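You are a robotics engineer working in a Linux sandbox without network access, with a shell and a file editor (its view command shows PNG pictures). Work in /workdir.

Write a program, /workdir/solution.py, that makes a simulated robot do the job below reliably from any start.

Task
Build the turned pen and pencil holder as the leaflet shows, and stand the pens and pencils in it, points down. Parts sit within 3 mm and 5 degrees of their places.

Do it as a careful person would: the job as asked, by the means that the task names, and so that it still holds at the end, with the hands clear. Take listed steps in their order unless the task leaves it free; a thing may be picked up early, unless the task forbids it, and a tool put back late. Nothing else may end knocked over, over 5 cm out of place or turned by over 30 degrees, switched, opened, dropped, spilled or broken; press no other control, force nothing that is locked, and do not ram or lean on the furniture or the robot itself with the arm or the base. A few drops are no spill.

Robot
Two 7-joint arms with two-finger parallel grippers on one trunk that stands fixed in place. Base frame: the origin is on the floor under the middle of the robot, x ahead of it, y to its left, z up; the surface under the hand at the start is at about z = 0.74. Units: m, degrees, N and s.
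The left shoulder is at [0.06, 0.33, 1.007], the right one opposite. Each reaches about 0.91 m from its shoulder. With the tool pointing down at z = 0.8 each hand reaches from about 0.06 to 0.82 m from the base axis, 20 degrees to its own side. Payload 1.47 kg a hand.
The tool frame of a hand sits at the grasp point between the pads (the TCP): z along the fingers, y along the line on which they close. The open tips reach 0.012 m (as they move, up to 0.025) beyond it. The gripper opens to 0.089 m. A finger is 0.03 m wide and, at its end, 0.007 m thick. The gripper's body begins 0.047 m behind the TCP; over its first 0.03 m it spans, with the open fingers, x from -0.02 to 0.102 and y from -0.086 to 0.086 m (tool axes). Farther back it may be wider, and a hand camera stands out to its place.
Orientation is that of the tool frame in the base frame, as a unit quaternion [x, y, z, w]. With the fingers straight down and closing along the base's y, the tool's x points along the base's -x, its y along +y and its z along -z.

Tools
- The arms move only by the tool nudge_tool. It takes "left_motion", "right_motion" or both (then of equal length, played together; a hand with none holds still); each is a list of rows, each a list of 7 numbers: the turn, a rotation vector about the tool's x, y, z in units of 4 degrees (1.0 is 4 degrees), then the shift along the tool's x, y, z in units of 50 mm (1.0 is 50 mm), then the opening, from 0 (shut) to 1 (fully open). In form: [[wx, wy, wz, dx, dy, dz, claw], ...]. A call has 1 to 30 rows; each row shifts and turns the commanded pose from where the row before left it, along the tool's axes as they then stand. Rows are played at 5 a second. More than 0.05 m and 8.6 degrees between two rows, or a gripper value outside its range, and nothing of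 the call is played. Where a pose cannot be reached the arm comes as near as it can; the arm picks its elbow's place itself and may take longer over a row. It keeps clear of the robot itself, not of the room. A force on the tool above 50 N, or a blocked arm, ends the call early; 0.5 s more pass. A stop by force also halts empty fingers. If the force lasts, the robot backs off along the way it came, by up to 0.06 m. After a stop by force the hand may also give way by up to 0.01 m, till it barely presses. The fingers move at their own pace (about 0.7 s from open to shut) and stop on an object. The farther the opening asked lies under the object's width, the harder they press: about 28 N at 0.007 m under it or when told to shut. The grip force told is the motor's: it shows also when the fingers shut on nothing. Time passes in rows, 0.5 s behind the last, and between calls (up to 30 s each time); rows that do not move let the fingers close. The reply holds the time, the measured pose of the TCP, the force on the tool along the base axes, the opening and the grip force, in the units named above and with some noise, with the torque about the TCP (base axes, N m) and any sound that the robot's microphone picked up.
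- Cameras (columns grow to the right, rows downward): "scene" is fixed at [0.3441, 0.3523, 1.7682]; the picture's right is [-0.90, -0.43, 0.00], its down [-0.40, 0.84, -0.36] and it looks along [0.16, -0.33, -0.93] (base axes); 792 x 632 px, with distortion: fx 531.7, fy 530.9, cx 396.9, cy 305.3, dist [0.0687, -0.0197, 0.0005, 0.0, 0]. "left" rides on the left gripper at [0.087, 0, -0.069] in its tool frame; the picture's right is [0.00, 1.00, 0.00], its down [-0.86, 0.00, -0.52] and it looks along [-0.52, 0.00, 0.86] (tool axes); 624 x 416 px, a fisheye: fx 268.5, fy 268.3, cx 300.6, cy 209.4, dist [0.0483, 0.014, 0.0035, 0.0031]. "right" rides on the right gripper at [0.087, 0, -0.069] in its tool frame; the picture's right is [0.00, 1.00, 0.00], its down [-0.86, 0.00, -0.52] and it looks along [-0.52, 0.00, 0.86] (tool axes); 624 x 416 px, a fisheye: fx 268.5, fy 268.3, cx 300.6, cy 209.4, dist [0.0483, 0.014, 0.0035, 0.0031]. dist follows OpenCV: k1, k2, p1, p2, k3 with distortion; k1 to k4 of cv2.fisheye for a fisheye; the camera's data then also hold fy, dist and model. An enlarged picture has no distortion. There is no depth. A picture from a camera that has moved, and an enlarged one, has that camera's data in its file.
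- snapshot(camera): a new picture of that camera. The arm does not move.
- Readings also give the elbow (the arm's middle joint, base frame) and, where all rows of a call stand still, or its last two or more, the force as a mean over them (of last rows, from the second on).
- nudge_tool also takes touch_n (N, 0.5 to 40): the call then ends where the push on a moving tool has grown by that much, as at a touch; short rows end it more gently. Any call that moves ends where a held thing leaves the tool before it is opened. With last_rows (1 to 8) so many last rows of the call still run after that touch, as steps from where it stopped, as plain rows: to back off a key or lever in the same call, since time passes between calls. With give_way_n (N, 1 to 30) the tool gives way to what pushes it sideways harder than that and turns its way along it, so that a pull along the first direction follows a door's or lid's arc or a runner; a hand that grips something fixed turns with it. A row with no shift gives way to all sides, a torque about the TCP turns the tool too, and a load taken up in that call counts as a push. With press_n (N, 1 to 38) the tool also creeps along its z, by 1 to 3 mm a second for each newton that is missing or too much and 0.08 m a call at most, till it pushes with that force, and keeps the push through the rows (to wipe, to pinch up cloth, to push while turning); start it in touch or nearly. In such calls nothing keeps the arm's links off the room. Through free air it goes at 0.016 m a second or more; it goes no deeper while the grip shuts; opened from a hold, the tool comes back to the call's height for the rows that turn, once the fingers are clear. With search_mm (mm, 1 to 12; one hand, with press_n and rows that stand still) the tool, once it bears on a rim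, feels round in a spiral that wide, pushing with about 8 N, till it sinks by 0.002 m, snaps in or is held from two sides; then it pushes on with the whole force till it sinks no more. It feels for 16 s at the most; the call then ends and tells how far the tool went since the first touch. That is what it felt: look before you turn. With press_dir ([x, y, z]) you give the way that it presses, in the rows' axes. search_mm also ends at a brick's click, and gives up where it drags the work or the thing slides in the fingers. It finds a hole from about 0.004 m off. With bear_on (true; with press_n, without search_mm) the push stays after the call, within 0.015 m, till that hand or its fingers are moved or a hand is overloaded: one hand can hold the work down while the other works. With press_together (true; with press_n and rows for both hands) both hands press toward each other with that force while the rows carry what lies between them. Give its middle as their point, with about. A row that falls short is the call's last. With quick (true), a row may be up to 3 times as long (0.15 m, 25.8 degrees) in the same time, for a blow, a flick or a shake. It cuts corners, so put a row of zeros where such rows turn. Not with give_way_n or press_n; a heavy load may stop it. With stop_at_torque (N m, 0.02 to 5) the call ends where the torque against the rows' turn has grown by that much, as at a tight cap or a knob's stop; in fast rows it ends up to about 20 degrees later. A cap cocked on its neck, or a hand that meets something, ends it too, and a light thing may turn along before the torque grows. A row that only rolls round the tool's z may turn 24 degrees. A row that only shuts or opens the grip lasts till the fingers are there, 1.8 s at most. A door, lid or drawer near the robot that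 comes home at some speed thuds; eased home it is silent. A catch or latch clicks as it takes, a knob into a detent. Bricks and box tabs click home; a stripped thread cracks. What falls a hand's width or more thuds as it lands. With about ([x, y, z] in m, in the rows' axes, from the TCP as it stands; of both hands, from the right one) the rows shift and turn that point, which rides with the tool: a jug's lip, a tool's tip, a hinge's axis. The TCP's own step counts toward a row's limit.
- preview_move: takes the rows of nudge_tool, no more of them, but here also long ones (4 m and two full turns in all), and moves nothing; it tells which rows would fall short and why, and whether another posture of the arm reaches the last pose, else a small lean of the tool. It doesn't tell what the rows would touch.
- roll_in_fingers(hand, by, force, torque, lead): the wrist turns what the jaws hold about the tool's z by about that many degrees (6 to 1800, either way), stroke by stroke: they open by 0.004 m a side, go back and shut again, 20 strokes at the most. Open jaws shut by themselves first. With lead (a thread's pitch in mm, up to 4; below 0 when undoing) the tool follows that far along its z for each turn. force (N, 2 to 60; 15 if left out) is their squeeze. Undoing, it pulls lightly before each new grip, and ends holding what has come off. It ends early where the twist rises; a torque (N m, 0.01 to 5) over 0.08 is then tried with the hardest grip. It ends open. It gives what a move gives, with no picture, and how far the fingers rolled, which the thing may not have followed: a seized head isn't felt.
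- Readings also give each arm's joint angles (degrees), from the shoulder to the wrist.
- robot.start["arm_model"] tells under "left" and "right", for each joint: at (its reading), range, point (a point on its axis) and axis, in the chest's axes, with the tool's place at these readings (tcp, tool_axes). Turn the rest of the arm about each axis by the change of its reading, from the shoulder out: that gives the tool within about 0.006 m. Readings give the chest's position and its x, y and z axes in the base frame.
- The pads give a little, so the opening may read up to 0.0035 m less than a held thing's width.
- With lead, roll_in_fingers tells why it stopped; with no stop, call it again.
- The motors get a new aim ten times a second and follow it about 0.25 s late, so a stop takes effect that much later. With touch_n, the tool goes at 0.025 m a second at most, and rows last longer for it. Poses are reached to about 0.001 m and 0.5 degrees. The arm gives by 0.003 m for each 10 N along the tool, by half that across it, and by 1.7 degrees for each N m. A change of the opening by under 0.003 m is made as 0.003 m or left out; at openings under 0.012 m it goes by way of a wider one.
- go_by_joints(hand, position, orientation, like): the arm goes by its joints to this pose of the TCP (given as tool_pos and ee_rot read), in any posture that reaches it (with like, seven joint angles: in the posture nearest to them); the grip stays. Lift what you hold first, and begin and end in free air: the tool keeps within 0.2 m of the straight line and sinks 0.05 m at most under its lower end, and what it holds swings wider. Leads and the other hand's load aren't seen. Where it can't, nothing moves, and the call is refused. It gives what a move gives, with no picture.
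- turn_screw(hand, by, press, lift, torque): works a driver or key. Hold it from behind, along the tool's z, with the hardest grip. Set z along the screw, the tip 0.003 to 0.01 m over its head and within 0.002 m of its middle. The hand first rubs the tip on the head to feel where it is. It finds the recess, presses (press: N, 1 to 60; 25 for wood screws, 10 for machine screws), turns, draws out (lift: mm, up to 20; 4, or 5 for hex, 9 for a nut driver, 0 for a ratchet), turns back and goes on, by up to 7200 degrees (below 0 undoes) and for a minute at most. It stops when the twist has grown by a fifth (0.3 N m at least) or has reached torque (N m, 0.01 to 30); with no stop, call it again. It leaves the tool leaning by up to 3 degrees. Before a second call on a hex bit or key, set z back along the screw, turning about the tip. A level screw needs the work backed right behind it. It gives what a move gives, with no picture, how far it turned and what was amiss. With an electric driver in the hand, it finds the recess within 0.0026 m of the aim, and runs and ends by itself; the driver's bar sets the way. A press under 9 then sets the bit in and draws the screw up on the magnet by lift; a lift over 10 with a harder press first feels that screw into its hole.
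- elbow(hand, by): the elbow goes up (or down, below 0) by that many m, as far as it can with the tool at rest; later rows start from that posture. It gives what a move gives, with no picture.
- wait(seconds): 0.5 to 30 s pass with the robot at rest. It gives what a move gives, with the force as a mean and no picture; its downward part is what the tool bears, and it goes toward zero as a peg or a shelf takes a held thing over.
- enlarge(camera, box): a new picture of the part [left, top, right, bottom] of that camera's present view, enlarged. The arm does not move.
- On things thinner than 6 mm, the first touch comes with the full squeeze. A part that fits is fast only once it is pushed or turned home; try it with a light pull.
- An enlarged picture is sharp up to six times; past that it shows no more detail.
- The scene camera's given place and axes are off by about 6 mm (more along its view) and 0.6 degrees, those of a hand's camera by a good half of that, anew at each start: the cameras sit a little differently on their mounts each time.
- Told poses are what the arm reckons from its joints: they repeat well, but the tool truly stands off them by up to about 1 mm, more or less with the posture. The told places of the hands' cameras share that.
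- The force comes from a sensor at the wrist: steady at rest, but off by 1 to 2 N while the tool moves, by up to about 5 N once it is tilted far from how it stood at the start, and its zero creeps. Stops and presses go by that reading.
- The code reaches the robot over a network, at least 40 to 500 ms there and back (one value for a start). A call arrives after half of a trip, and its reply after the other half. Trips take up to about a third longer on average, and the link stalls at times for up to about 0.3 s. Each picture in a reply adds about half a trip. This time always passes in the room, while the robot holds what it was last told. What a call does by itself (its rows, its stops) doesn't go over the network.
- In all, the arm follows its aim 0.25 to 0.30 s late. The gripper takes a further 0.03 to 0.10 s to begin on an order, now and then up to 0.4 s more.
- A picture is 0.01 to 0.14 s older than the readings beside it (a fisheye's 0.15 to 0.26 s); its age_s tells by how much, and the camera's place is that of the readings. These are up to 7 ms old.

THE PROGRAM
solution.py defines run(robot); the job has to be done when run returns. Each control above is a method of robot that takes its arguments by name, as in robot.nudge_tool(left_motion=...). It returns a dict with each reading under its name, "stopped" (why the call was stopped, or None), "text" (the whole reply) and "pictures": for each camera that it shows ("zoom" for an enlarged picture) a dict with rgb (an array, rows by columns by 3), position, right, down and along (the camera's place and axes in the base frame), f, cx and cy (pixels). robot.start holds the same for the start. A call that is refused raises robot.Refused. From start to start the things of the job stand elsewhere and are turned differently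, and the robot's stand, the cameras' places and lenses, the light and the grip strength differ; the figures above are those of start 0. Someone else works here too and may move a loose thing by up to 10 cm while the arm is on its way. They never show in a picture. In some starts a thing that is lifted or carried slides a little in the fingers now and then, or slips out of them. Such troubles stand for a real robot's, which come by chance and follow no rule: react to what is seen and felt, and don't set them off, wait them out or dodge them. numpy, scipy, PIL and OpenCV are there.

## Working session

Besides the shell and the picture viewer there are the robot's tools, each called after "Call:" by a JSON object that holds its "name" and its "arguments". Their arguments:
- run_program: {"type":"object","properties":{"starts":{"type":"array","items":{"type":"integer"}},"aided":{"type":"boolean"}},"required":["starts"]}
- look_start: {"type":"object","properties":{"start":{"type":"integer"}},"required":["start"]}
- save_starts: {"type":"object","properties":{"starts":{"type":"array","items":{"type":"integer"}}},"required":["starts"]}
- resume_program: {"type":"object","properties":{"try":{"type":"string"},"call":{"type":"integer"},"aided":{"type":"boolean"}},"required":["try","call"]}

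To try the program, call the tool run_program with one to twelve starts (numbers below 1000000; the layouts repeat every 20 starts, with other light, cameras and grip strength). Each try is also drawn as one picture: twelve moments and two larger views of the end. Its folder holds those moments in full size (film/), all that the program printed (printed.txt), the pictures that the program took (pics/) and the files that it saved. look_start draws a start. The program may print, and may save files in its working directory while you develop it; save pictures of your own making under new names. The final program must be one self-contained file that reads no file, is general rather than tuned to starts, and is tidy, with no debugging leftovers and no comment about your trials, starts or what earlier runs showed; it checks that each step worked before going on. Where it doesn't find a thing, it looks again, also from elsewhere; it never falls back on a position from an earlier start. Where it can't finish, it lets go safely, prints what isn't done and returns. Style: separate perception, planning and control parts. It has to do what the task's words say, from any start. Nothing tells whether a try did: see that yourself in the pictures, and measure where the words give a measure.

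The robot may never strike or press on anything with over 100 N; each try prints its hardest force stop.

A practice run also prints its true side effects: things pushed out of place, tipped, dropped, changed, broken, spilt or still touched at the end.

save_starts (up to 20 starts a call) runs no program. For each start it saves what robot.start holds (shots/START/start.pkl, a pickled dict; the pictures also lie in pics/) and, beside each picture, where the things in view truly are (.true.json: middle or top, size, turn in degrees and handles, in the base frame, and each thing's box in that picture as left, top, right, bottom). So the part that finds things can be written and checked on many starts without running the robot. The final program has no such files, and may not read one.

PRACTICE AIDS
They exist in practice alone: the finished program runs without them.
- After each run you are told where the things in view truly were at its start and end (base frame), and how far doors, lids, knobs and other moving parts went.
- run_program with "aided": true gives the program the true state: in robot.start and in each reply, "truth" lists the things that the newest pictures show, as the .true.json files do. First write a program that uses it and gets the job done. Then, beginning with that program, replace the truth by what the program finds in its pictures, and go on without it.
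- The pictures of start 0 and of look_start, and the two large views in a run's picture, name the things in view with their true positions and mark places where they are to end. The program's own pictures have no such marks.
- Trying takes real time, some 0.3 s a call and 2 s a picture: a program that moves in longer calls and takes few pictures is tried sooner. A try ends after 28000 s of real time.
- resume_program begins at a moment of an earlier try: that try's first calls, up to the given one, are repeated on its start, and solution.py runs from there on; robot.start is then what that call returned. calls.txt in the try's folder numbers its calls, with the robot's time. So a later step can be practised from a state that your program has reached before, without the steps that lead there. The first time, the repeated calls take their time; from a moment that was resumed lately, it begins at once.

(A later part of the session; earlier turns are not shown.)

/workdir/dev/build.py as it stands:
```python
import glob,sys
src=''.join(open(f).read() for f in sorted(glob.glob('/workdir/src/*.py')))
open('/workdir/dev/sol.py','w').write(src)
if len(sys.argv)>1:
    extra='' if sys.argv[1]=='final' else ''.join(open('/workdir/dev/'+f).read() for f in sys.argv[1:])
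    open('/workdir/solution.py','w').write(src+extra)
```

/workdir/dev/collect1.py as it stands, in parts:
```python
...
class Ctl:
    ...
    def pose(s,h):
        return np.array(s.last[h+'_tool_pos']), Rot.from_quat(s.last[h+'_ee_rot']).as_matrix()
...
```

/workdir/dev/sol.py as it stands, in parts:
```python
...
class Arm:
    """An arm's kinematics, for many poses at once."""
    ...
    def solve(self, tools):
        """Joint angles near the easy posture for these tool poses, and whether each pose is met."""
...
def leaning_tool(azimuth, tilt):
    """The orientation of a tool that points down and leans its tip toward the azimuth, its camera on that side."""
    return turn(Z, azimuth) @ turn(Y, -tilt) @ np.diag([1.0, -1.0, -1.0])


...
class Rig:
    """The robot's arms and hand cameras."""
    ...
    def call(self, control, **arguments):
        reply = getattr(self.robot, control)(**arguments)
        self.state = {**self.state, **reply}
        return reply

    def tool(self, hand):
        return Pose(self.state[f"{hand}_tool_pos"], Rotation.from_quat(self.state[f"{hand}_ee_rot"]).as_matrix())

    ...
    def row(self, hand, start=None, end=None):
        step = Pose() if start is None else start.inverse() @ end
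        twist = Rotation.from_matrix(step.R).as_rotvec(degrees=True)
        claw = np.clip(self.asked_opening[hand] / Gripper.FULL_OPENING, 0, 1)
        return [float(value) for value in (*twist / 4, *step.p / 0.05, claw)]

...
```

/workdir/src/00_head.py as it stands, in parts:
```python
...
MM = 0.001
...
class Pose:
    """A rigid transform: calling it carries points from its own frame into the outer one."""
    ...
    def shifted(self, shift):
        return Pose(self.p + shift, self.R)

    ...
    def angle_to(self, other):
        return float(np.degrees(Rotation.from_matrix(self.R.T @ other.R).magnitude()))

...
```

Call:
{"name": "run_program", "arguments": {"starts": [1,2,3,4,5,6,7,8], "aided": true}}

```text
start 1: the program ran to its end; ended at 644 s after 382 calls; force stops 0; side effects: none; picture: runs/013_start1/film.png
truly, at the start (base frame, m): desk base middle [0.578, 0.05, 0.75], turned -88.0 degrees; cup foot middle [0.501, 0.24, 0.76], turned -5.0 degrees; walnut band middle [0.729, 0.324, 0.748], turned -76.0 degrees; tall maple ring middle [0.616, 0.212, 0.757], turned 103.0 degrees; red band middle [0.477, 0.418, 0.748], turned -122.0 degrees; grooved cup rim middle [0.724, 0.071, 0.751], turned 142.0 degrees; drilled top middle [0.457, -0.18, 0.76], turned -113.0 degrees; paper clip dish middle [0.407, 0.106, 0.752], turned -132.0 degrees; turned pen middle [0.563, -0.251, 0.819], turned 119.0 degrees; green pencil middle [0.596, -0.231, 0.826], turned 119.0 degrees; turned pen middle [0.631, -0.212, 0.819], turned 119.0 degrees; green pencil middle [0.666, -0.191, 0.826], turned 119.0 degrees; turned pen middle [0.702, -0.174, 0.819], turned 119.0 degrees; green pencil middle [0.736, -0.154, 0.826], turned 119.0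 degrees; drying block middle [0.65, -0.202, 0.765], turned -61.0 degrees; star knob middle [0.515, -0.415, 0.752], turned 90.0 degrees
truly, at the end (base frame, m): desk base middle [0.578, 0.05, 0.75], turned -88.0 degrees; cup foot middle [0.577, 0.088, 0.773], turned -23.0 degrees; walnut band middle [0.578, 0.088, 0.797], turned -94.0 degrees; tall maple ring middle [0.578, 0.088, 0.817], turned 85.0 degrees; red band middle [0.578, 0.087, 0.838], turned -143.0 degrees; grooved cup rim middle [0.578, 0.087, 0.852], turned 134.0 degrees; drilled top middle [0.578, 0.087, 0.869], turned -88.0 degrees; paper clip dish middle [0.58, -0.002, 0.767], turned -160.0 degrees; turned pen middle [0.596, 0.097, 0.842], turned 146.0 degrees; green pencil middle [0.578, 0.108, 0.85], turned 146.0 degrees; turned pen middle [0.56, 0.097, 0.842], turned 136.0 degrees; green pencil middle [0.56, 0.075, 0.85], turned 147.0 degrees; turned pen middle [0.579, 0.065, 0.842], turned 146.0 degrees; green pencil middle [0.597, 0.076, 0.85], turned 145.0 degrees; star knob middle [0.515, -0.415, 0.752], turned 90.0 degrees; steel collar middle [0.515, -0.505, 0.745], turned 90.0 degrees
the left hand was held up on its way
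the left hand was held up on its way
the pencil has left the fingers

start 2: the program ran to its end; ended at 592 s after 345 calls; force stops 0; side effects: none; picture: runs/013_start2/film.png
truly, at the start (base frame, m): desk base middle [0.548, 0.022, 0.75], turned -178.0 degrees; cup foot middle [0.804, 0.398, 0.76], turned -35.0 degrees; walnut band middle [0.73, 0.269, 0.748], turned -49.0 degrees; tall maple ring middle [0.602, 0.16, 0.757], turned 80.0 degrees; red band middle [0.444, 0.184, 0.748], turned -162.0 degrees; grooved cup rim middle [0.754, 0.078, 0.751], turned -65.0 degrees; drilled top middle [0.742, -0.101, 0.76], turned 43.0 degrees; paper clip dish middle [0.701, -0.298, 0.752], turned -172.0 degrees; turned pen middle [0.556, -0.208, 0.819], turned 91.0 degrees; green pencil middle [0.595, -0.206, 0.826], turned 91.0 degrees; turned pen middle [0.635, -0.206, 0.819], turned 91.0 degrees; green pencil middle [0.675, -0.203, 0.826], turned 91.0 degrees; turned pen middle [0.715, -0.204, 0.819], turned 91.0 degrees; green pencil middle [0.755, -0.203, 0.826], turned 91.0 degrees; steel collar middle [0.565, -0.505, 0.745], turned 90.0 degrees; star knob middle [0.565, -0.415, 0.752], turned 90.0 degrees
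truly, at the end (base frame, m): desk base middle [0.549, 0.022, 0.75], turned -178.0 degrees; cup foot middle [0.587, 0.022, 0.773], turned -73.0 degrees; walnut band middle [0.588, 0.022, 0.797], turned -67.0 degrees; tall maple ring middle [0.589, 0.022, 0.817], turned 73.0 degrees; red band middle [0.589, 0.022, 0.838], turned 180.0 degrees; grooved cup rim middle [0.59, 0.022, 0.852], turned -73.0 degrees; drilled top middle [0.59, 0.023, 0.869], turned 62.0 degrees; paper clip dish middle [0.498, 0.02, 0.767], turned -123.0 degrees; turned pen middle [0.6, 0.042, 0.842], turned 117.0 degrees; green pencil middle [0.579, 0.041, 0.85], turned 116.0 degrees; turned pen middle [0.568, 0.021, 0.842], turned 107.0 degrees; green pencil middle [0.58, 0.004, 0.85], turned 125.0 degrees; turned pen middle [0.601, 0.005, 0.842], turned 119.0 degrees; green pencil middle [0.611, 0.024, 0.85], turned 125.0 degrees; star knob middle [0.565, -0.415, 0.752], turned 90.0 degrees; steel collar middle [0.565, -0.505, 0.745], turned 90.0 degrees
the left hand was held up on its way

start 3: the program ran to its end; ended at 644 s after 351 calls; force stops 0; side effects: none; picture: runs/013_start3/film.png
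truly, at the start (base frame, m): desk base middle [0.648, -0.031, 0.75], turned -87.0 degrees; cup foot middle [0.455, 0.026, 0.76], turned 85.0 degrees; walnut band middle [0.783, 0.354, 0.748], turned 29.0 degrees; tall maple ring middle [0.769, -0.08, 0.757], turned 89.0 degrees; red band middle [0.445, 0.34, 0.748], turned -4.0 degrees; grooved cup rim middle [0.618, 0.229, 0.751], turned -86.0 degrees; drilled top middle [0.449, -0.311, 0.76], turned 159.0 degrees; paper clip dish middle [0.574, -0.194, 0.752], turned 177.0 degrees; turned pen middle [0.584, -0.305, 0.819], turned 98.0 degrees; green pencil middle [0.622, -0.298, 0.826], turned 98.0 degrees; turned pen middle [0.662, -0.293, 0.819], turned 98.0 degrees; green pencil middle [0.702, -0.286, 0.826], turned 98.0 degrees; turned pen middle [0.741, -0.283, 0.819], turned 98.0 degrees; green pencil middle [0.781, -0.277, 0.826], turned 98.0 degrees; star knob middle [0.565, -0.465, 0.752], turned 90.0 degrees; drying block middle [0.683, -0.29, 0.765], turned -82.0 degrees
truly, at the end (base frame, m): desk base middle [0.649, -0.031, 0.75], turned -88.0 degrees; cup foot middle [0.648, 0.007, 0.773], turned 99.0 degrees; walnut band middle [0.649, 0.007, 0.797], turned 3.0 degrees; tall maple ring middle [0.649, 0.007, 0.817], turned 103.0 degrees; red band middle [0.65, 0.007, 0.838], turned -32.0 degrees; grooved cup rim middle [0.65, 0.007, 0.852], turned -105.0 degrees; drilled top middle [0.65, 0.006, 0.869], turned 152.0 degrees; paper clip dish middle [0.651, -0.084, 0.767], turned -141.0 degrees; turned pen middle [0.668, 0.018, 0.842], turned 135.0 degrees; green pencil middle [0.649, 0.027, 0.85], turned 136.0 degrees; turned pen middle [0.631, 0.016, 0.842], turned 121.0 degrees; green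 pencil middle [0.631, -0.005, 0.85], turned 144.0 degrees; turned pen middle [0.65, -0.015, 0.842], turned 140.0 degrees; green pencil middle [0.668, -0.003, 0.85], turned 134.0 degrees; star knob middle [0.565, -0.465, 0.752], turned 90.0 degrees; steel collar middle [0.565, -0.555, 0.745], turned 90.0 degrees
the cup foot isn't where it was

start 4: the program ran to its end; ended at 627 s after 367 calls; force stops 0; side effects: none; picture: runs/013_start4/film.png
truly, at the start (base frame, m): desk base middle [0.649, -0.137, 0.75], turned -11.0 degrees; cup foot middle [0.383, 0.15, 0.76], turned 114.0 degrees; walnut band middle [0.658, 0.15, 0.748], turned -74.0 degrees; tall maple ring middle [0.508, 0.127, 0.757], turned 159.0 degrees; red band middle [0.589, 0.278, 0.748], turned -104.0 degrees; grooved cup rim middle [0.588, 0.001, 0.751], turned 74.0 degrees; drilled top middle [0.438, -0.056, 0.76], turned 24.0 degrees; paper clip dish middle [0.404, -0.208, 0.752], turned 41.0 degrees; turned pen middle [0.624, -0.294, 0.819], turned 69.0 degrees; green pencil middle [0.661, -0.307, 0.826], turned 69.0 degrees; turned pen middle [0.698, -0.321, 0.819], turned 69.0 degrees; green pencil middle [0.736, -0.334, 0.826], turned 69.0 degrees; turned pen middle [0.773, -0.35, 0.819], turned 69.0 degrees; green pencil middle [0.81, -0.364, 0.826], turned 69.0 degrees; star knob middle [0.515, -0.515, 0.752], turned 90.0 degrees
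truly, at the end (base frame, m): desk base middle [0.65, -0.137, 0.75], turned -11.0 degrees; cup foot middle [0.613, -0.129, 0.773], turned 65.0 degrees; walnut band middle [0.613, -0.129, 0.797], turned -96.0 degrees; tall maple ring middle [0.614, -0.129, 0.817], turned 128.0 degrees; red band middle [0.614, -0.129, 0.838], turned -115.0 degrees; grooved cup rim middle [0.614, -0.128, 0.852], turned 62.0 degrees; drilled top middle [0.614, -0.128, 0.869], turned -11.0 degrees; paper clip dish middle [0.701, -0.146, 0.767], turned -18.0 degrees; turned pen middle [0.635, -0.132, 0.842], turned 73.0 degrees; green pencil middle [0.661, -0.307, 0.826], turned 69.0 degrees; turned pen middle [0.607, -0.108, 0.842], turned 83.0 degrees; green pencil middle [0.736, -0.334, 0.826], turned 69.0 degrees; turned pen middle [0.773, -0.353, 0.818], turned 76.0 degrees; green pencil middle [0.81, -0.364, 0.826], turned 69.0 degrees; drying block middle [0.718, -0.329, 0.765], turned -111.0 degrees
the fingers missed the cup foot
the cup foot has left the fingers
the pen has left the fingers
the pen isn't where it was
the pen isn't where it was

start 5: the program ran to its end; ended at 590 s after 348 calls; force stops 0; side effects: none; picture: runs/013_start5/film.png
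truly, at the start (base frame, m): desk base middle [0.498, -0.093, 0.75], turned -172.0 degrees; cup foot middle [0.506, 0.069, 0.76], turned 82.0 degrees; walnut band middle [0.62, 0.25, 0.748], turned -128.0 degrees; tall maple ring middle [0.677, 0.122, 0.757], turned 179.0 degrees; red band middle [0.689, -0.02, 0.748], turned 96.0 degrees; grooved cup rim middle [0.705, -0.143, 0.751], turned 78.0 degrees; drilled top middle [0.639, -0.269, 0.76], turned -96.0 degrees; paper clip dish middle [0.795, -0.43, 0.752], turned 2.0 degrees; turned pen middle [0.493, -0.365, 0.819], turned 90.0 degrees; green pencil middle [0.532, -0.364, 0.826], turned 90.0 degrees; turned pen middle [0.572, -0.364, 0.819], turned 90.0 degrees; green pencil middle [0.612, -0.363, 0.826], turned 90.0 degrees; turned pen middle [0.652, -0.365, 0.819], turned 90.0 degrees; green pencil middle [0.692, -0.365, 0.826], turned 90.0 degrees
truly, at the end (base frame, m): desk base middle [0.499, -0.093, 0.75], turned -172.0 degrees; cup foot middle [0.536, -0.088, 0.773], turned 69.0 degrees; walnut band middle [0.537, -0.089, 0.797], turned -166.0 degrees; tall maple ring middle [0.537, -0.089, 0.817], turned 156.0 degrees; red band middle [0.538, -0.088, 0.838], turned 83.0 degrees; grooved cup rim middle [0.538, -0.088, 0.852], turned 92.0 degrees; drilled top middle [0.538, -0.088, 0.869], turned -52.0 degrees; paper clip dish middle [0.448, -0.099, 0.767], turned 62.0 degrees; turned pen middle [0.546, -0.068, 0.842], turned 116.0 degrees; green pencil middle [0.525, -0.072, 0.85], turned 139.0 degrees; turned pen middle [0.518, -0.092, 0.842], turned 119.0 degrees; green pencil middle [0.53, -0.108, 0.85], turned 148.0 degrees; turned pen middle [0.551, -0.105, 0.842], turned 109.0 degrees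; green pencil middle [0.559, -0.085, 0.85], turned 130.0 degrees; star knob middle [0.565, -0.565, 0.752], turned 90.0 degrees; drying block middle [0.593, -0.363, 0.765], turned -90.0 degrees
the right hand was held up on its way

start 6: the program ran to its end; ended at 359 s after 186 calls; force stops 0; side effects: none; picture: runs/013_start6/film.png
truly, at the start (base frame, m): desk base middle [0.663, 0.146, 0.75], turned -7.0 degrees; cup foot middle [0.538, 0.31, 0.76], turned 44.0 degrees; walnut band middle [0.725, 0.489, 0.748], turned -151.0 degrees; tall maple ring middle [0.468, 0.141, 0.757], turned -80.0 degrees; red band middle [0.539, 0.45, 0.748], turned -54.0 degrees; grooved cup rim middle [0.695, 0.308, 0.751], turned 160.0 degrees; drilled top middle [0.694, -0.062, 0.76], turned 37.0 degrees; paper clip dish middle [0.381, 0.026, 0.752], turned -26.0 degrees; turned pen middle [0.485, -0.178, 0.819], turned 88.0 degrees; green pencil middle [0.524, -0.178, 0.826], turned 88.0 degrees; turned pen middle [0.564, -0.18, 0.819], turned 88.0 degrees; green pencil middle [0.604, -0.179, 0.826], turned 88.0 degrees; turned pen middle [0.644, -0.182, 0.819], turned 88.0 degrees; green pencil middle [0.684, -0.183, 0.826], turned 88.0 degrees; drying block middle [0.585, -0.18, 0.765], turned -92.0 degrees; star knob middle [0.515, -0.365, 0.752], turned 90.0 degrees
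truly, at the end (base frame, m): desk base middle [0.663, 0.146, 0.75], turned -7.0 degrees; cup foot middle [0.626, 0.151, 0.773], turned 27.0 degrees; walnut band middle [0.626, 0.15, 0.797], turned -178.0 degrees; tall maple ring middle [0.627, 0.15, 0.817], turned -87.0 degrees; red band middle [0.628, 0.15, 0.838], turned -81.0 degrees; grooved cup rim middle [0.627, 0.15, 0.852], turned 143.0 degrees; drilled top middle [0.628, 0.15, 0.869], turned -7.0 degrees; paper clip dish middle [0.634, 0.074, 0.758], turned 12.0 degrees; turned pen middle [0.485, -0.178, 0.819], turned 88.0 degrees; green pencil middle [0.524, -0.178, 0.826], turned 88.0 degrees; turned pen middle [0.564, -0.18, 0.819], turned 88.0 degrees; green pencil middle [0.604, -0.179, 0.826], turned 88.0 degrees; turned pen middle [0.644, -0.182, 0.819], turned 88.0 degrees; green pencil middle [0.684, -0.183, 0.826], turned 88.0 degrees; drying block middle [0.585, -0.18, 0.765], turned -92.0 degrees; star knob middle [0.515, -0.365, 0.752], turned 90.0 degrees
the right hand was held up on its way
t).build()
    ~~~~~~~~~~~~~~~~^^
  File "solution.py", line 1206, in build
    thing = min(self.world.all(kind, placed=False), key=lambda t: t.pose.p[0])
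ValueError: min() iterable argument is empty

start 7: the program ran to its end; ended at 672 s after 338 calls; force stops 0; side effects: none; picture: runs/013_start7/film.png
truly, at the start (base frame, m): desk base middle [0.57, 0.1, 0.75], turned -90.0 degrees; cup foot middle [0.39, 0.217, 0.76], turned 174.0 degrees; walnut band middle [0.594, 0.448, 0.748], turned 132.0 degrees; tall maple ring middle [0.573, 0.28, 0.757], turned -152.0 degrees; red band middle [0.451, 0.39, 0.748], turned 79.0 degrees; grooved cup rim middle [0.702, 0.19, 0.751], turned -156.0 degrees; drilled top middle [0.701, -0.049, 0.76], turned -92.0 degrees; paper clip dish middle [0.345, 0.084, 0.752], turned -34.0 degrees; turned pen middle [0.553, -0.159, 0.819], turned 64.0 degrees; green pencil middle [0.588, -0.174, 0.826], turned 64.0 degrees; turned pen middle [0.624, -0.192, 0.819], turned 64.0 degrees; green pencil middle [0.661, -0.208, 0.826], turned 64.0 degrees; turned pen middle [0.696, -0.227, 0.819], turned 64.0 degrees; green pencil middle [0.732, -0.244, 0.826], turned 64.0 degrees; steel collar middle [0.515, -0.455, 0.745], turned 90.0 degrees; padauk segment middle [0.5, -0.82, 0.751], turned -1.0 degrees
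truly, at the end (base frame, m): desk base middle [0.57, 0.1, 0.75], turned -90.0 degrees; cup foot middle [0.571, 0.139, 0.773], turned 154.0 degrees; walnut band middle [0.571, 0.139, 0.797], turned 113.0 degrees; tall maple ring middle [0.571, 0.138, 0.817], turned 179.0 degrees; red band middle [0.571, 0.138, 0.838], turned 49.0 degrees; grooved cup rim middle [0.572, 0.138, 0.852], turned -166.0 degrees; drilled top middle [0.572, 0.138, 0.869], turned -89.0 degrees; paper clip dish middle [0.571, 0.048, 0.767], turned -3.0 degrees; turned pen middle [0.59, 0.149, 0.842], turned 108.0 degrees; green pencil middle [0.572, 0.159, 0.85], turned 74.0 degrees; turned pen middle [0.553, 0.148, 0.842], turned 117.0 degrees; green pencil middle [0.554, 0.127, 0.85], turned 85.0 degrees; turned pen middle [0.572, 0.117, 0.842], turned 114.0 degrees; green pencil middle [0.59, 0.128, 0.85], turned 87.0 degrees; steel collar middle [0.515, -0.455, 0.745], turned 90.0 degrees; star knob middle [0.515, -0.365, 0.752], turned 90.0 degrees

start 8: the program ran to its end; ended at 521 s after 315 calls; force stops 0; side effects: none; picture: runs/013_start8/film.png
truly, at the start (base frame, m): desk base middle [0.598, -0.142, 0.75], turned -85.0 degrees; cup foot middle [0.446, -0.095, 0.76], turned 171.0 degrees; walnut band middle [0.608, 0.193, 0.748], turned 27.0 degrees; tall maple ring middle [0.489, 0.041, 0.757], turned -84.0 degrees; red band middle [0.406, 0.163, 0.748], turned -81.0 degrees; grooved cup rim middle [0.725, -0.102, 0.751], turned 11.0 degrees; drilled top middle [0.457, -0.275, 0.76], turned 135.0 degrees; paper clip dish middle [0.737, -0.236, 0.752], turned -93.0 degrees; turned pen middle [0.619, -0.418, 0.819], turned 111.0 degrees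; green pencil middle [0.654, -0.403, 0.826], turned 111.0 degrees; turned pen middle [0.692, -0.389, 0.819], turned 111.0 degrees; green pencil middle [0.729, -0.373, 0.826], turned 111.0 degrees; turned pen middle [0.767, -0.361, 0.819], turned 111.0 degrees; green pencil middle [0.804, -0.346, 0.826], turned 111.0 degrees; star knob middle [0.515, -0.565, 0.752], turned 90.0 degrees; drying block middle [0.712, -0.381, 0.765], turned -69.0 degrees
truly, at the end (base frame, m): desk base middle [0.598, -0.142, 0.75], turned -85.0 degrees; cup foot middle [0.595, -0.104, 0.773], turned -174.0 degrees; walnut band middle [0.595, -0.104, 0.797], turned 2.0 degrees; tall maple ring middle [0.596, -0.105, 0.817], turned -99.0 degrees; red band middle [0.596, -0.104, 0.838], turned -117.0 degrees; grooved cup rim middle [0.596, -0.105, 0.852], turned 7.0 degrees; drilled top middle [0.596, -0.105, 0.869], turned 156.0 degrees; paper clip dish middle [0.602, -0.194, 0.767], turned -60.0 degrees; turned pen middle [0.614, -0.093, 0.842], turned 141.0 degrees; green pencil middle [0.594, -0.084, 0.85], turned 151.0 degrees; turned pen middle [0.577, -0.096, 0.842], turned 114.0 degrees; green pencil middle [0.578, -0.117, 0.85], turned 125.0 degrees; turned pen middle [0.598, -0.126, 0.842], turned 115.0 degrees; green pencil middle [0.615, -0.114, 0.85], turned 136.0 degrees; star knob middle [0.515, -0.565, 0.752], turned 90.0 degrees; steel collar middle [0.515, -0.655, 0.745], turned 90.0 degrees
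```

```bash
cd /workdir; for d in runs/013_*; do echo == $d; grep -E "SETBACK|Error|TEXT|STOPPED" $d/trace.txt | cut -c1-150; done
```

```text
== runs/013_start1
  #106 STOPPED stopped in row 15 (left hand): the held thing left the tool; the commanded pose is now the measured one
#106 SETBACK left the left hand was held up on its way
  #172 STOPPED stopped in row 7 (left hand): the held thing left the tool; the commanded pose is now the measured one
#172 SETBACK left the left hand was held up on its way
  #346 STOPPED stopped in row 5 (right hand): the held thing left the tool; the commanded pose is now the measured one
#346 SETBACK right the pencil has left the fingers
== runs/013_start2
  #87 STOPPED stopped in row 7 (left hand): the held thing left the tool; the commanded pose is now the measured one
#87 SETBACK left the left hand was held up on its way
== runs/013_start3
#40 SETBACK right the cup foot isn't where it was
== runs/013_start4
#46 SETBACK right the fingers missed the cup foot
  #80 STOPPED stopped in row 4 (right hand): the held thing left the tool; the commanded pose is now the measured one
#80 SETBACK right the cup foot has left the fingers
  #322 STOPPED stopped in row 6 (right hand): the held thing left the tool; the commanded pose is now the measured one
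#322 SETBACK right the pen has left the fingers
#340 SETBACK right the pen isn't where it was
#358 SETBACK right the pen isn't where it was
== runs/013_start5
  #136 STOPPED stopped in row 5 (right hand): the held thing left the tool; the commanded pose is now the measured one
#136 SETBACK right the right hand was held up on its way
== runs/013_start6
#176 SETBACK right the right hand was held up on its way
  #177 TEXT heard: thud
ValueError: min() iterable argument is empty
== runs/013_start7
== runs/013_start8
```

```bash
cd /workdir; show(){ grep -n "" runs/013_start$1/trace.txt | awk -F: -v a=$2 -v b=$3 '{s=$0; sub(/^[0-9]+:/,"",s); if (match(s,/#[0-9]+/)) n=substr(s,RSTART+1,RLENGTH-1)+0; if(n>=a&&n<=b) print substr(s,1,175)}'; }; echo S1; show 1 103 108; show 1 113 118;  show 1 170 173; show 1 343 349; echo S2; show 2 85 89; echo S4; show 4 38 50; show 4 74 82; show 4 318 341; echo S5; show 5 134 137; echo S6; show 6 165 178
```

```text
S1
  #104 move l 19.4mm err [0.68, 0.35, 0.32] 0.21 F [-0.3, 0.2, 0.1]   
  #105 fit red band q 0.74 n 390 moved [-0.04, 0.08, -0.03] lean 0.07 turned 0.07 TRUTH d=[-0.4, 1.1, -0.2] tilt 0
  #106 STOPPED stopped in row 15 (left hand): the held thing left the tool; the commanded pose is now the measured one
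  #106 move l 311.9mm err [9.3, 56.52, -11.34] 6.94 F [-0.5, 0.5, 0.0] NOT OK  [10, 7, 8, 127, -1, 41, -2]
#106 SETBACK left the left hand was held up on its way
  #108 move l 50.0mm err [-0.1, -0.5, 0.3] 0.11 F [-0.6, -0.1, -0.2]   
  #113 move r 281.9mm err [-0.9, 0.3, -0.3] 0.33 F [0.3, -0.2, -0.3]   [-13, -29, 26, 131, 15, 46, -5]
  #115 fit leaflet q 0.68 n 370 moved [-5.01, 2.34, 0.0] lean 0.0 turned 0.68 
#115 STANDING None pen [(0.67, [0.702, -0.172]), (0.62, [0.562, -0.248]), (0.55, [0.633, -0.21])]
#115 STANDING None pencil [(0.79, [0.738, -0.153]), (0.65, [0.665, -0.19]), (0.63, [0.597, -0.23])]
  #115 fit rack q 0.47 n 582 moved [3.67, 1.16, 0.0] lean 0.0 turned 0.58 TRUTH d=[1.2, 0.7, 0.0] tilt 0
  #116 fit red band q 0.57 n 407 moved [-2.13, 0.54, -0.22] lean 0.0 turned 0.0 TRUTH d=[-0.1, -0.5, -0.2] tilt 0
  #117 fit grooved cup rim q 0.64 n 279 moved [0.38, 3.33, -0.29] lean 0.0 turned 0.0 TRUTH d=[1.4, -0.2, 0.2] tilt 0
  #118 fit drilled top q 0.65 n 465 moved [-0.16, -0.6, -0.16] lean 0.0 turned 6.85 TRUTH d=[0.3, -0.6, -0.7] tilt 0 dyaw -0.2
  #118 fit drilled top q 0.65 n 465 moved [-0.16, -0.6, -0.16] lean 0.0 turned 8.15 TRUTH d=[0.3, -0.6, -0.7] tilt 0 dyaw -0.1
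  #170 move l 19.9mm err [-0.43, 0.08, 0.1] 0.11 F [-0.6, 0.3, -0.1]   
  #171 fit drilled top q 0.63 n 282 moved [-0.01, -0.0, 0.08] lean 0.15 turned 0.16 TRUTH d=[0.5, 0.3, 0.5] tilt 0 dyaw -0.1
  #172 STOPPED stopped in row 7 (left hand): the held thing left the tool; the commanded pose is now the measured one
  #172 move l 332.4mm err [-17.09, -208.96, -81.75] 17.61 F [-0.7, 0.5, 0.1] NOT OK  [20, 23, 24, 116, -19, 24, 11]
#172 SETBACK left the left hand was held up on its way
  #343 move r 40.9mm err [0.38, -0.37, 0.07] 0.17 F [0.4, 0.0, -0.2]  {'touch_n': 7} 
  #344 fit pencil q 0.76 n 123 moved [0.77, -0.02, -0.15] lean 1.02 turned 0.25 TRUTH d=[0.7, -0.8, 0.4] tilt 1
  #346 STOPPED stopped in row 5 (right hand): the held thing left the tool; the commanded pose is now the measured one
  #346 move r 59.8mm err [0.28, -0.17, -15.43] 0.34 F [-0.1, -0.8, 1.0] NOT OK  
#346 SETBACK right the pencil has left the fingers
  #348 move r 50.1mm err [0.4, 0.2, -0.4] 0.16 F [0.2, 0.0, -0.1]   
  #349 move r 454.3mm err [0.2, -0.2, -0.2] 0.26 F [0.3, -0.1, -0.3]   [-14, -40, -11, 140, 6, 52, -26]
S2
  #85 move l 19.6mm err [-0.25, -0.54, 0.79] 0.07 F [0.3, -0.1, -0.3]   
  #86 fit tall maple ring q 0.63 n 393 moved [-0.18, 0.37, 0.12] lean 0.25 turned 0.25 TRUTH d=[0.5, 0.8, -0.2] tilt 0
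  #87 STOPPED stopped in row 7 (left hand): the held thing left the tool; the commanded pose is now the measured one
  #87 move l 143.0mm err [44.28, 50.4, 5.06] 4.48 F [-0.1, 0.4, 0.1] NOT OK  [18, 14, 6, 122, -3, 28, 2]
#87 SETBACK left the left hand was held up on its way
  #89 move l 50.1mm err [0.0, 0.1, -0.5] 0.11 F [0.2, -0.1, -0.1]   
S4
  #41 move r 675.5mm err [-0.2, -0.29, 0.06] 0.13 F [0.0, -0.1, 0.2]   [28, 25, 29, 117, -21, 28, 11]
  #42 fit cup foot q 0.63 n 372 moved [3.15, -0.07, -0.29] lean 0.0 turned 0.0 TRUTH d=[0.3, -0.3, 0.6] tilt 0
  #43 move r 10.9mm err [0.35, -0.22, 0.25] 0.13 F [0.2, 0.0, 0.2]   
  #44 move r 40.3mm err [0.25, 0.58, -0.05] 0.13 F [0.4, -0.1, 0.4]  {'touch_n': 7} 
  #45 fit cup foot q 0.07 n 370 moved [0.86, 1.62, 0.73] lean 0.0 turned 0.0 TRUTH d=[4.2, -69.7, 1.4] tilt 0
#46 SETBACK right the fingers missed the cup foot
  #48 move r 50.0mm err [-0.15, 0.28, -0.05] 0.13 F [0.1, -0.3, 0.0]   
  #50 move r 675.8mm err [-0.7, -0.9, -1.6] 0.29 F [-0.1, -0.3, -0.1]   [-23, -40, -4, 140, 13, 53, -32]
  #74 move r 742.3mm err [-0.1, 0.41, 0.37] 0.28 F [0.1, 0.3, 0.1]   [39, 32, 22, 106, -25, 26, 17]
  #75 fit cup foot q 0.63 n 377 moved [2.69, -0.12, -0.72] lean 0.0 turned 0.0 TRUTH d=[-0.5, 0.1, 0.6] tilt 0
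  #76 move r 11.4mm err [-0.19, -0.16, -0.31] 0.34 F [0.1, -0.2, 0.1]   
  #77 move r 39.7mm err [0.11, 0.44, -0.11] 0.34 F [0.4, -0.1, 0.2]  {'touch_n': 7} 
  #78 fit cup foot q 0.63 n 372 moved [0.48, -0.25, 0.24] lean 0.0 turned 0.0 TRUTH d=[-0.0, -0.1, 0.8] tilt 0
  #80 STOPPED stopped in row 4 (right hand): the held thing left the tool; the commanded pose is now the measured one
  #80 move r 19.8mm err [-0.19, 0.14, -0.61] 0.39 F [0.2, 0.0, 0.1] NOT OK  
#80 SETBACK right the cup foot has left the fingers
  #82 move r 50.1mm err [-0.5, -0.2, 0.1] 0.0 F [0.0, 0.1, 0.0]   
  #318 move r 11.1mm err [0.28, 0.28, 0.32] 0.24 F [-0.1, 0.1, -0.1]   
  #319 move r 40.3mm err [0.38, 0.58, 0.62] 0.24 F [0.1, 0.5, 0.2]  {'touch_n': 7} 
  #320 fit pen q 0.62 n 139 moved [2.55, 0.47, -0.23] lean 0.95 turned 0.95 TRUTH d=[0.1, 0.2, -0.3] tilt 1
  #322 STOPPED stopped in row 6 (right hand): the held thing left the tool; the commanded pose is now the measured one
  #322 move r 59.4mm err [-0.52, 0.48, -5.68] 0.21 F [0.1, 0.3, -0.2] NOT OK  
#322 SETBACK right the pen has left the fingers
  #324 move r 50.3mm err [0.5, -0.1, 0.0] 0.0 F [0.1, 0.3, -0.4]   
  #325 move r 382.7mm err [-0.2, 0.5, -0.1] 0.09 F [-0.1, 0.2, -0.2]   [-31, -39, 2, 139, 19, 55, -37]
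  #328 move l 281.7mm err [-0.9, -0.5, -1.6] 0.57 F [0.2, 0.4, 0.2]   [-8, -28, 22, 131, 11, 46, -2]
  #329 move r 281.2mm err [-0.2, 0.3, -0.4] 0.37 F [-0.1, 0.1, 0.1]   [-22, -31, 33, 130, 21, 48, -9]
  #331 fit leaflet q 0.58 n 386 moved [-4.83, 2.35, 0.0] lean 0.0 turned 0.09 
#331 STANDING None pen [(0.67, [0.77, -0.353])]
#331 STANDING None pencil [(0.88, [0.735, -0.332]), (0.84, [0.81, -0.363]), (0.83, [0.66, -0.305])]
  #331 fit rack q 0.4 n 568 moved [4.23, -1.98, 0.0] lean 0.0 turned 0.8 TRUTH d=[-1.3, 2.0, 0.0] tilt 0
#331 PLAN pen [0.77, -0.35, 0.75] (0.2, 'right', 'tilt 15', 'az 0') 0.2s
  #332 move l 281.6mm err [-0.4, -0.2, -0.4] 0.29 F [0.2, 0.2, 0.0]   [-18, -40, -8, 140, 10, 52, -29]
  #335 move r 281.7mm err [0.1, 0.0, -0.3] 0.3 F [0.3, 0.2, 0.1]   [-31, -39, 2, 140, 19, 54, -37]
  #339 move r 397.7mm err [0.27, -0.2, -0.13] 0.13 F [0.1, 0.0, 0.0]   [-6, 38, 6, 71, -4, 56, 0]
  #340 fit pen q 0.27 n 142 moved [1.09, 2.12, 0.37] lean 2.64 turned 2.64 TRUTH d=[-1.4, -0.7, 0.8] tilt 6
#340 SETBACK right the pen isn't where it was
S5
  #134 move r 20.0mm err [0.08, 0.34, 0.13] 0.18 F [0.3, 0.2, -0.2]   
  #135 fit grooved cup rim q 0.67 n 266 moved [0.04, 0.15, 0.05] lean 0.15 turned 0.15 TRUTH d=[-0.2, -1.6, -0.1] tilt 0
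  #136 STOPPED stopped in row 5 (right hand): the held thing left the tool; the commanded pose is now the measured one
  #136 move r 260.5mm err [190.19, -11.09, -67.85] 5.97 F [0.2, 0.0, 0.5] NOT OK  [10, 30, 8, 109, -6, 22, 0]
#136 SETBACK right the right hand was held up on its way
S6
  #168 move r 567.1mm err [-0.22, 0.24, -0.18] 0.2 F [0.1, -0.3, 0.3]   [-52, -38, 120, 155, 26, -25, 36]
  #169 fit paper clip dish q 0.65 n 211 moved [0.26, -1.12, -0.25] lean 0.0 turned 0.0 TRUTH d=[0.4, 0.6, 0.3] tilt 0
  #170 move r 10.2mm err [-0.19, 0.37, 0.17] 0.2 F [0.1, -0.2, -0.1]   
  #171 move r 40.2mm err [0.01, 0.07, -0.23] 0.2 F [0.0, -0.3, 0.3]  {'touch_n': 7} 
  #172 fit paper clip dish q 0.67 n 211 moved [-0.21, -0.26, -0.03] lean 0.0 turned 0.0 TRUTH d=[0.2, 0.4, 0.3] tilt 0
  #174 move r 20.2mm err [0.81, 0.47, -0.13] 0.14 F [0.1, -0.3, -0.3]   
  #175 fit paper clip dish q 0.68 n 203 moved [-0.03, -0.22, -0.07] lean 0.15 turned 0.13 TRUTH d=[-0.0, -0.0, -0.6] tilt 0
  #176 move r 368.0mm err [-84.42, 6.15, 7.21] 16.11 F [0.2, 0.1, -0.1] NOT OK  [-153, -72, 142, 28, -95, -69, 102]
#176 SETBACK right the right hand was held up on its way
  #177 TEXT heard: thud
  #178 move r 50.1mm err [-1.9, -1.4, -30.2] 0.28 F [0.2, -0.4, -0.1] NOT OK  
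```

```bash
cd /workdir; for d in runs/013_*; do echo == $d; grep -E "SEATED" $d/trace.txt | awk '{printf "%s%s%s %s | ", $4,$5,$6,$7}'; echo; grep -E "CONTACT" $d/trace.txt | awk '{printf "%s z%s F%s%s%s| ", $1,$6,$8,$9,$10}'; echo; done | cut -c1-900
```

```text
== runs/013_start1
[0.4,-0.36,0.07] 0.15 | [0.65,-0.13,0.12] 0.07 | [-0.46,0.5,0.41] 0.11 | [0.18,-0.44,-0.03] 0.29 | [-0.22,-0.41,-0.29] 0.12 | [1.23,-0.86,0.5] 0.26 | [0.81,-0.26,1.82] 0.18 | [2.16,0.82,-0.37] 0.67 | [-0.19,0.8,1.18] 0.82 | [5.65,3.89,-0.28] 2.38 | [-0.05,-0.42,-8.49] 0.79 | [-0.01,0.27,-9.36] 0.27 | [-0.51,1.03,-8.0] 1.11 | 
#49 z0.25] F[-0.8,0.8,4.9]| #72 z0.12] F[-2.3,1.4,5.2]| #92 z0.45] F[-2.7,1.6,6.6]| #138 z0.13] F[-1.4,0.4,3.7]| #158 z0.0] F[-2.1,0.9,5.1]| #208 z0.06] F[-1.8,0.8,3.4]| #232 z1.86] F[-2.6,-1.9,6.5]| #233 z1.66] F[-2.0,-2.1,9.7]| #234 z0.56] F[-1.7,-0.7,11.0]| #235 z-0.34] F[-0.9,0.0,12.7]| #255 z-0.17] F[0.3,0.0,-0.2]| #275 z-0.89] F[0.0,0.1,-0.1]| #295 z0.95] F[0.1,-0.1,-0.1]| #315 z0.0] F[0.1,-0.2,0.1]| #335 z-0.67] F[0.1,0.2,0.1]| #375 z0.67] F[0.1,-0.2,-0.1]| 
== runs/013_start2
[0.96,-0.69,-0.07] 0.2 | [0.46,-0.18,-0.38] 0.07 | [0.38,-0.26,-0.2] 0.08 | [0.56,-0.18,0.18] 0.25 | [0.4,-0.77,0.14] 0.02 | [1.29,1.46,-0.11] 0.16 | [0.98,0.15,1.46] 0.16 | [2.38,1.73,-0.47] 1.21 | [2.49,1.28,1.04] 1.12 | [2.93,0.87,0.17] 0.83 | [-0.46,1.16,-8.29] 0.64 | [-0.81,0.84,-10.7] 0.92 | [0.13,0.82,-9.39] 0.42 | 
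#49 z1.48] F[-4.2,3.0,6.6]| #50 z-1.12] F[1.2,-0.4,5.6]| #73 z-0.19] F[-2.0,1.5,4.6]| #120 z-0.18] F[-0.9,0.8,4.7]| #144 z-0.19] F[-0.7,-0.8,3.4]| #167 z0.09] F[-1.5,0.7,5.1]| #191 z0.02] F[-0.4,-1.0,2.6]| #211 z1.84] F[-3.0,-3.0,9.7]| #212 z-0.56] F[0.4,-0.5,8.1]| #233 z0.18] F[0.3,-0.5,-0.6]| #253 z1.01] F[0.3,0.0,-0.1]| #273 z-2.06] F[0.1,-0.5,-0.2]| #293 z-0.06] F[0.0,-0.1,-0.2]| #316 z-0.51] F[0.1,-0.4,-0.3]| #339 z-0.12] F[0.3,-0.5,-0.3]| 
== runs/013_start3
[0.78,-0.45,0.13] 0.19 | [0.27,-0.02,0.03] 0.19 | [0.53,0.08,0.47] 0.18 | [0.8,-0.21,-0.36] 0.2 | [0.91,-0.71,-0.12] 0.2 | [0.68,0.2,0.03] 0.14 | [0.14,-0.2,2.16] 0.15 | [3.16,-0.25,0.18] 1.49 | [-0.77,-0.42,0.88] 0.75 | [0.88,0.44,0.79] 0.33 | [0.15,-0.81,-8.4] 0.34 | [0.27,-0.22,-9.57] 0.14 | [-0.16,-0.6,-8.57] 0.83 | 
#78 z0.05] F[-1.8,1.2,2.6]| #98 z-0.08] F[-1.3,1.2,2.8]| #121 z0.27] F[-2.3,-1.4,4.1]| #144 z-0.24] F[-1.6,1.1,4.1]| #164 z0.07] F[-1.5,1.3,4.0]| #188 z0.09] F[-1.6,-1.1,5.6]| #208 z1.81] F[-3.5,-0.6,7.7]| #209 z1.41] F[-3.9,-1.4,11.1]| #210 z1.11] F[-0.5,-0.6,11.0]| #211 z-0.69] F[-1.1,0.0,12.4]| #231 z0.76] F[-0.5,-0.2,-0.3]| #255 z-1.22] F[-0.1,-0.2,-0.1]| #278 z-1.14] F[0.0,-0.2,-0.1]| #298 z-1.0] F[-0.7,-0.4,-0.2]| #322 z-0.55] F[-0.3,-0.1,-0.1]| #345 z-1.12] F[-0.5,-0.4,0.2]| 
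== runs/013_start4
[0.34,0.52,0.03] 0.07 | [-0.09,0.33,0.91] 0.37 | [2.03,0.86,0.38] 0.23 | [-0.17,0.01,0.61] 0.29 | [-0.14,0.31,0.38] 0.5 | [-0.05,0.09,0.91] 0.5 | [0.85,0.08,2.09] 0.25 | [2.37,-0.04,0.57] 0.58 | [2.23,0.55,-0.05] 0.72 | 
#122 z0.13] F[-2.4,-1.0,5.2]| #145 z0.56] F[0.5,-0.1,4.6]| #146 z0.56] F[-0.8,1.2,7.1]| #147 z0.46] F[-2.8,2.7,10.8]| #172 z0.58] F[-1.4,-0.5,4.7]| #173 z0.48] F[-1.9,-0.4,8.7]| #196 z0.39] F[-0.6,0.6,3.9]| #216 z0.57] F[-0.7,-0.3,4.9]| #217 z0.57] F[-0.5,1.3,7.1]| #218 z0.47] F[-1.2,1.1,9.9]| #239 z0.75] F[-1.5,1.0,5.0]| #240 z0.65] F[-1.1,1.6,7.8]| #241 z0.65] F[-1.4,1.0,9.6]| #242 z0.55] F[-0.4,0.3,12.0]| #243 z-0.25] F[-0.8,0.5,13.3]| #267 z1.96] F[-2.1,-0.6,6.6]| #268 z1.96] F[-2.0,-0.5,10.1]| #269 z1.96] F[-3.7,-1.6,12.5]| #270 z1.86] F[-0.8,-0.9,13.7]| #291 z0.13] F[-0.1,-0.1,0.1]| #311 z1.5] F[0.0,0.4,-0.1]| 
== runs/013_start5
[-0.19,-0.31,-0.56] 0.26 | [0.63,-0.34,-0.57] 0.15 | [-0.56,-0.1,-0.4] 0.05 | [0.44,-0.74,-0.24] 0.02 | [0.59,1.18,-0.26] 0.15 | [1.87,1.06,0.62] 0.17 | [0.51,0.05,1.77] 0.1 | [1.86,1.7,-1.39] 0.94 | [2.46,-0.02,0.84] 0.66 | [2.56,0.61,-1.07] 1.29 | [1.07,-0.19,-8.54] 0.44 | [-0.62,0.56,-8.74] 0.14 | [0.91,0.11,-8.09] 0.27 | 
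#53 z-0.59] F[-1.6,-1.2,4.1]| #76 z1.44] F[-1.7,2.3,6.4]| #77 z0.94] F[-0.6,2.6,8.4]| #78 z-3.26] F[0.4,0.3,6.0]| #98 z-0.45] F[-0.1,0.7,3.4]| #118 z-0.17] F[-0.5,1.2,4.8]| #167 z-0.14] F[-0.3,-0.1,5.1]| #191 z0.16] F[-1.0,-0.8,3.9]| #215 z1.47] F[-2.0,-1.1,7.3]| #216 z1.27] F[-2.7,-1.2,10.0]| #217 z0.67] F[-2.0,-1.8,12.1]| #218 z-1.73] F[-0.8,-0.8,13.6]| #239 z-0.08] F[0.3,0.1,0.0]| #259 z1.56] F[0.3,-0.1,0.0]| #282 z0.79] F[0.4,-0.4,-0.2]| #302 z-0.16] F[0.3,-0.3,-0.1]| #322 z-0.01] F[0.3,-0.2,0.2]| #342 z0.14] F[0.3,-0.2,0.3]| 
== runs/013_start6
[-0.2,-0.08,0.39] 0.08 | [0.65,-0.39,-0.07] 0.07 | [0.32,0.56,0.52] 0.31 | [0.69,0.13,0.11] 0.13 | [0.14,-0.3,-0.18] 0.06 | [0.88,-0.71,0.11] 0.15 | 
#50 z0.42] F[-0.8,0.7,4.2]| #70 z-0.08] F[-2.6,0.7,4.5]| #94 z0.18] F[-1.0,-1.2,4.1]| #118 z0.08] F[-2.0,0.3,4.4]| #138 z0.28] F[-1.2,0.1,2.7]| #159 z0.34] F[-1.8,0.5,4.4]| 
== runs/013_start7
[0.24,0.53,-0.18] 0.26 | [0.62,-0.14,-0.04] 0.07 | [0.74,-0.5,0.03] 0.03 | [0.44,-0.73,-0.11] 0.06 | [-1.44,-0.21,0.22] 0.12 | [0.7,-0.48,0.69] 0.12 | [-0.21,-0.06,1.84] 0.08 | [2.12,1.94,0.26] 1.04 | [1.65,2.75,0.17] 1.03 | [1.62,0.51,-0.02] 0.19 | [-1.04,0.5,-8.91] 0.67 | [0.61,1.32,-9.89] 0.7 | [0.93,0.09,-8.11] 0.25 | 
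#55 z-0.21] F[-1.5,-1.3,3.3]| #79 z-0.24] F[-2.5,0.8,5.0]| #99 z-0.07] F[-1.7,0.4,5.9]| #119 z-0.21] F[-1.7,1.2,4.2]| #139 z0.34] F[-0.7,0.5,3.3]| #160 z0.43] F[-0.5,0.6,2.0]| #184 z1.67] F[-3.2,-3.1,8.2]| #185 z1.57] F[-2.8,-2.9,11.0]| #186 z0.97] F[-0.7,-0.8,12.2]| #187 z0.37] F[-2.3,-1.2,14.8]| #211 z0.69] F[-0.1,0.3,0.7]| #235 z-0.09] F[-0.3,0.2,0.5]| #259 z-1.52] F[-0.5,0.3,0.6]| #283 z0.27] F[-0.7,0.6,0.7]| #307 z0.56] F[-0.6,0.4,0.3]| #331 z-0.5] F[-0.7,0.8,0.5]| 
== runs/013_start8
[-0.5,0.01,0.39] 0.07 | [0.49,-0.38,0.15] 0.2 | [1.2,-0.04,0.03] 0.13 | [0.35,0.58,-0.02] 0.1 | [-0.06,0.57,-0.35] 0.08 | [0.91,-0.65,0.26] 0.08 | [0.13,0.13,1.99] 0.05 | [2.66,0.1,0.04] 0.8 | [2.46,-1.63,0.0] 1.15 | [2.43,0.66,0.78] 0.67 | [1.97,0.75,7.77] 0.79 | [0.05,0.3,-9.53] 0.38 | [-1.2,0.54,-8.89] 1.06 | 
#50 z0.25] F[-2.3,2.1,4.7]| #74 z-0.05] F[-1.9,1.4,4.4]| #98 z0.25] F[-2.5,-1.1,4.8]| #118 z-0.1] F[-1.8,-0.6,4.7]| #138 z0.13] F[0.5,0.6,4.0]| #159 z0.22] F[-0.5,-0.8,5.5]| #182 z1.98] F[-2.1,-0.9,8.0]| #183 z1.88] F[-3.5,-0.3,11.3]| #184 z0.88] F[-1.1,0.0,12.5]| #185 z-1.02] F[-1.7,-0.2,13.3]| #206 z-1.13] F[-0.1,0.0,-0.3]| #229 z0.95] F[0.1,-0.1,-0.8]| #249 z1.24] F[0.2,-0.2,-0.6]| #269 z0.17] F[0.3,-0.2,-0.5]| #289 z-0.1] F[0.0,0.0,-0.3]| #309 z-0.61] F[0.2,0.0,-0.4]| 
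```

```bash
cd /workdir
grep -E "PLAN paper" runs/013_start6/trace.txt; cat > dev/exp1.py <<'E'

def run(robot):
    hand='right'; rig=Rig(robot); arm=Arm(robot.start,hand); out=open('exp.txt','w')
    def go(pose,q=None):
        q=np.degrees(arm.solve([pose])[0][0]) if q is None else q
        q0=np.array(rig.state[hand+'_joint angles']); t0=rig.state['clock']; p0=rig.tool(hand).p
        try: r=rig.call('go_by_joints',hand=hand,position=pose.p.tolist(),orientation=Rotation.from_matrix(pose.R).as_quat().tolist(),like=list(map(float,q)))
        except robot.Refused as e: print('REFUSED',e,file=out); return
        t=rig.tool(hand); e1=np.round((t.p-pose.p)/MM,1); dt=r['clock']-t0; rig.call('wait',seconds=0.5); t=rig.tool(hand)
        print('d %.0fmm dq %.0f  %.1fs'%(np.linalg.norm(pose.p-p0)/MM,np.abs(q-q0).max(),dt),e1,np.round((t.p-pose.p)/MM,1),'%.2f'%t.angle_to(pose),np.round(rig.state[hand+'_joint angles']-q,1),r['stopped'],file=out,flush=True); return r
    r=go(Pose((0.42,-0.47,1.1),leaning_tool(0,30))); print(r['text'][-700:],file=out)
    for p,az,t in [((.42,-.35,1.0),20,20),((.42,-.25,0.95),30,20),((.42,-.15,0.88),40,10),((.42,-.12,0.86),40,10),((.42,-.115,0.86),40,10),((.42,-.115,0.86),-40,10),((.42,-.115,0.86),-40,45),((.42,-.115,0.90),-40,-40),((.42,-.115,0.90),120,45),((.5,-.1,1.0),90,90),((.5,-.1,1.0),0,20),((.7,-.1,1.0),0,20)]:
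        go(Pose(p,leaning_tool(az,t)))
    t=rig.tool(hand)
    for rows in ([rig.row(hand,t,t.shifted(-X*0.2))],[rig.row(hand,t,t.shifted(X*0.1))]*3):
        r=robot.preview_move(right_motion=rows); print(r['text'],list(r),file=out)
E
python3 dev/build.py exp1.py
```

```text
#163 PLAN paper clip dish [0.38, 0.03, 0.74] (9.6, 'right', 'tilt 50', 'az 20') 3.7s
```

Call:
{"name": "run_program", "arguments": {"starts": [0], "aided": true}}

```text
start 0: the program ran to its end; ended at 47 s after 28 calls; force stops 0; side effects: none; picture: runs/014_start0/film.png
truly, at the start (base frame, m): desk base middle [0.594, -0.001, 0.75], turned -93.0 degrees; cup foot middle [0.575, 0.192, 0.76], turned 80.0 degrees; walnut band middle [0.702, 0.379, 0.748], turned 139.0 degrees; tall maple ring middle [0.717, 0.221, 0.757], turned -96.0 degrees; red band middle [0.433, 0.389, 0.748], turned 44.0 degrees; grooved cup rim middle [0.406, 0.056, 0.751], turned 76.0 degrees; drilled top middle [0.504, -0.203, 0.76], turned -49.0 degrees; paper clip dish middle [0.733, -0.133, 0.752], turned -149.0 degrees; turned pen middle [0.623, -0.256, 0.819], turned 89.0 degrees; green pencil middle [0.661, -0.255, 0.826], turned 89.0 degrees; turned pen middle [0.702, -0.257, 0.819], turned 89.0 degrees; green pencil middle [0.742, -0.256, 0.826], turned 89.0 degrees; turned pen middle [0.782, -0.259, 0.819], turned 89.0 degrees; green pencil middle [0.821, -0.259, 0.826], turned 89.0 degrees; star knob middle [0.515, -0.465, 0.752], turned 90.0 degrees
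truly, at the end (base frame, m): desk base middle [0.594, -0.001, 0.75], turned -93.0 degrees; cup foot middle [0.575, 0.192, 0.76], turned 80.0 degrees; walnut band middle [0.702, 0.379, 0.748], turned 139.0 degrees; tall maple ring middle [0.717, 0.221, 0.757], turned -96.0 degrees; red band middle [0.433, 0.389, 0.748], turned 44.0 degrees; grooved cup rim middle [0.406, 0.056, 0.751], turned 76.0 degrees; drilled top middle [0.504, -0.203, 0.76], turned -49.0 degrees; paper clip dish middle [0.733, -0.133, 0.752], turned -149.0 degrees; turned pen middle [0.623, -0.256, 0.819], turned 89.0 degrees; green pencil middle [0.661, -0.255, 0.826], turned 89.0 degrees; turned pen middle [0.702, -0.257, 0.819], turned 89.0 degrees; green pencil middle [0.742, -0.256, 0.826], turned 89.0 degrees; turned pen middle [0.782, -0.259, 0.819], turned 89.0 degrees; green pencil middle [0.821, -0.259, 0.826], turned 89.0 degrees; pen holder leaflet middle [0.895, 0.001, 0.873], turned -91.0 degrees; drying block middle [0.723, -0.257, 0.765], turned -91.0 degrees
```

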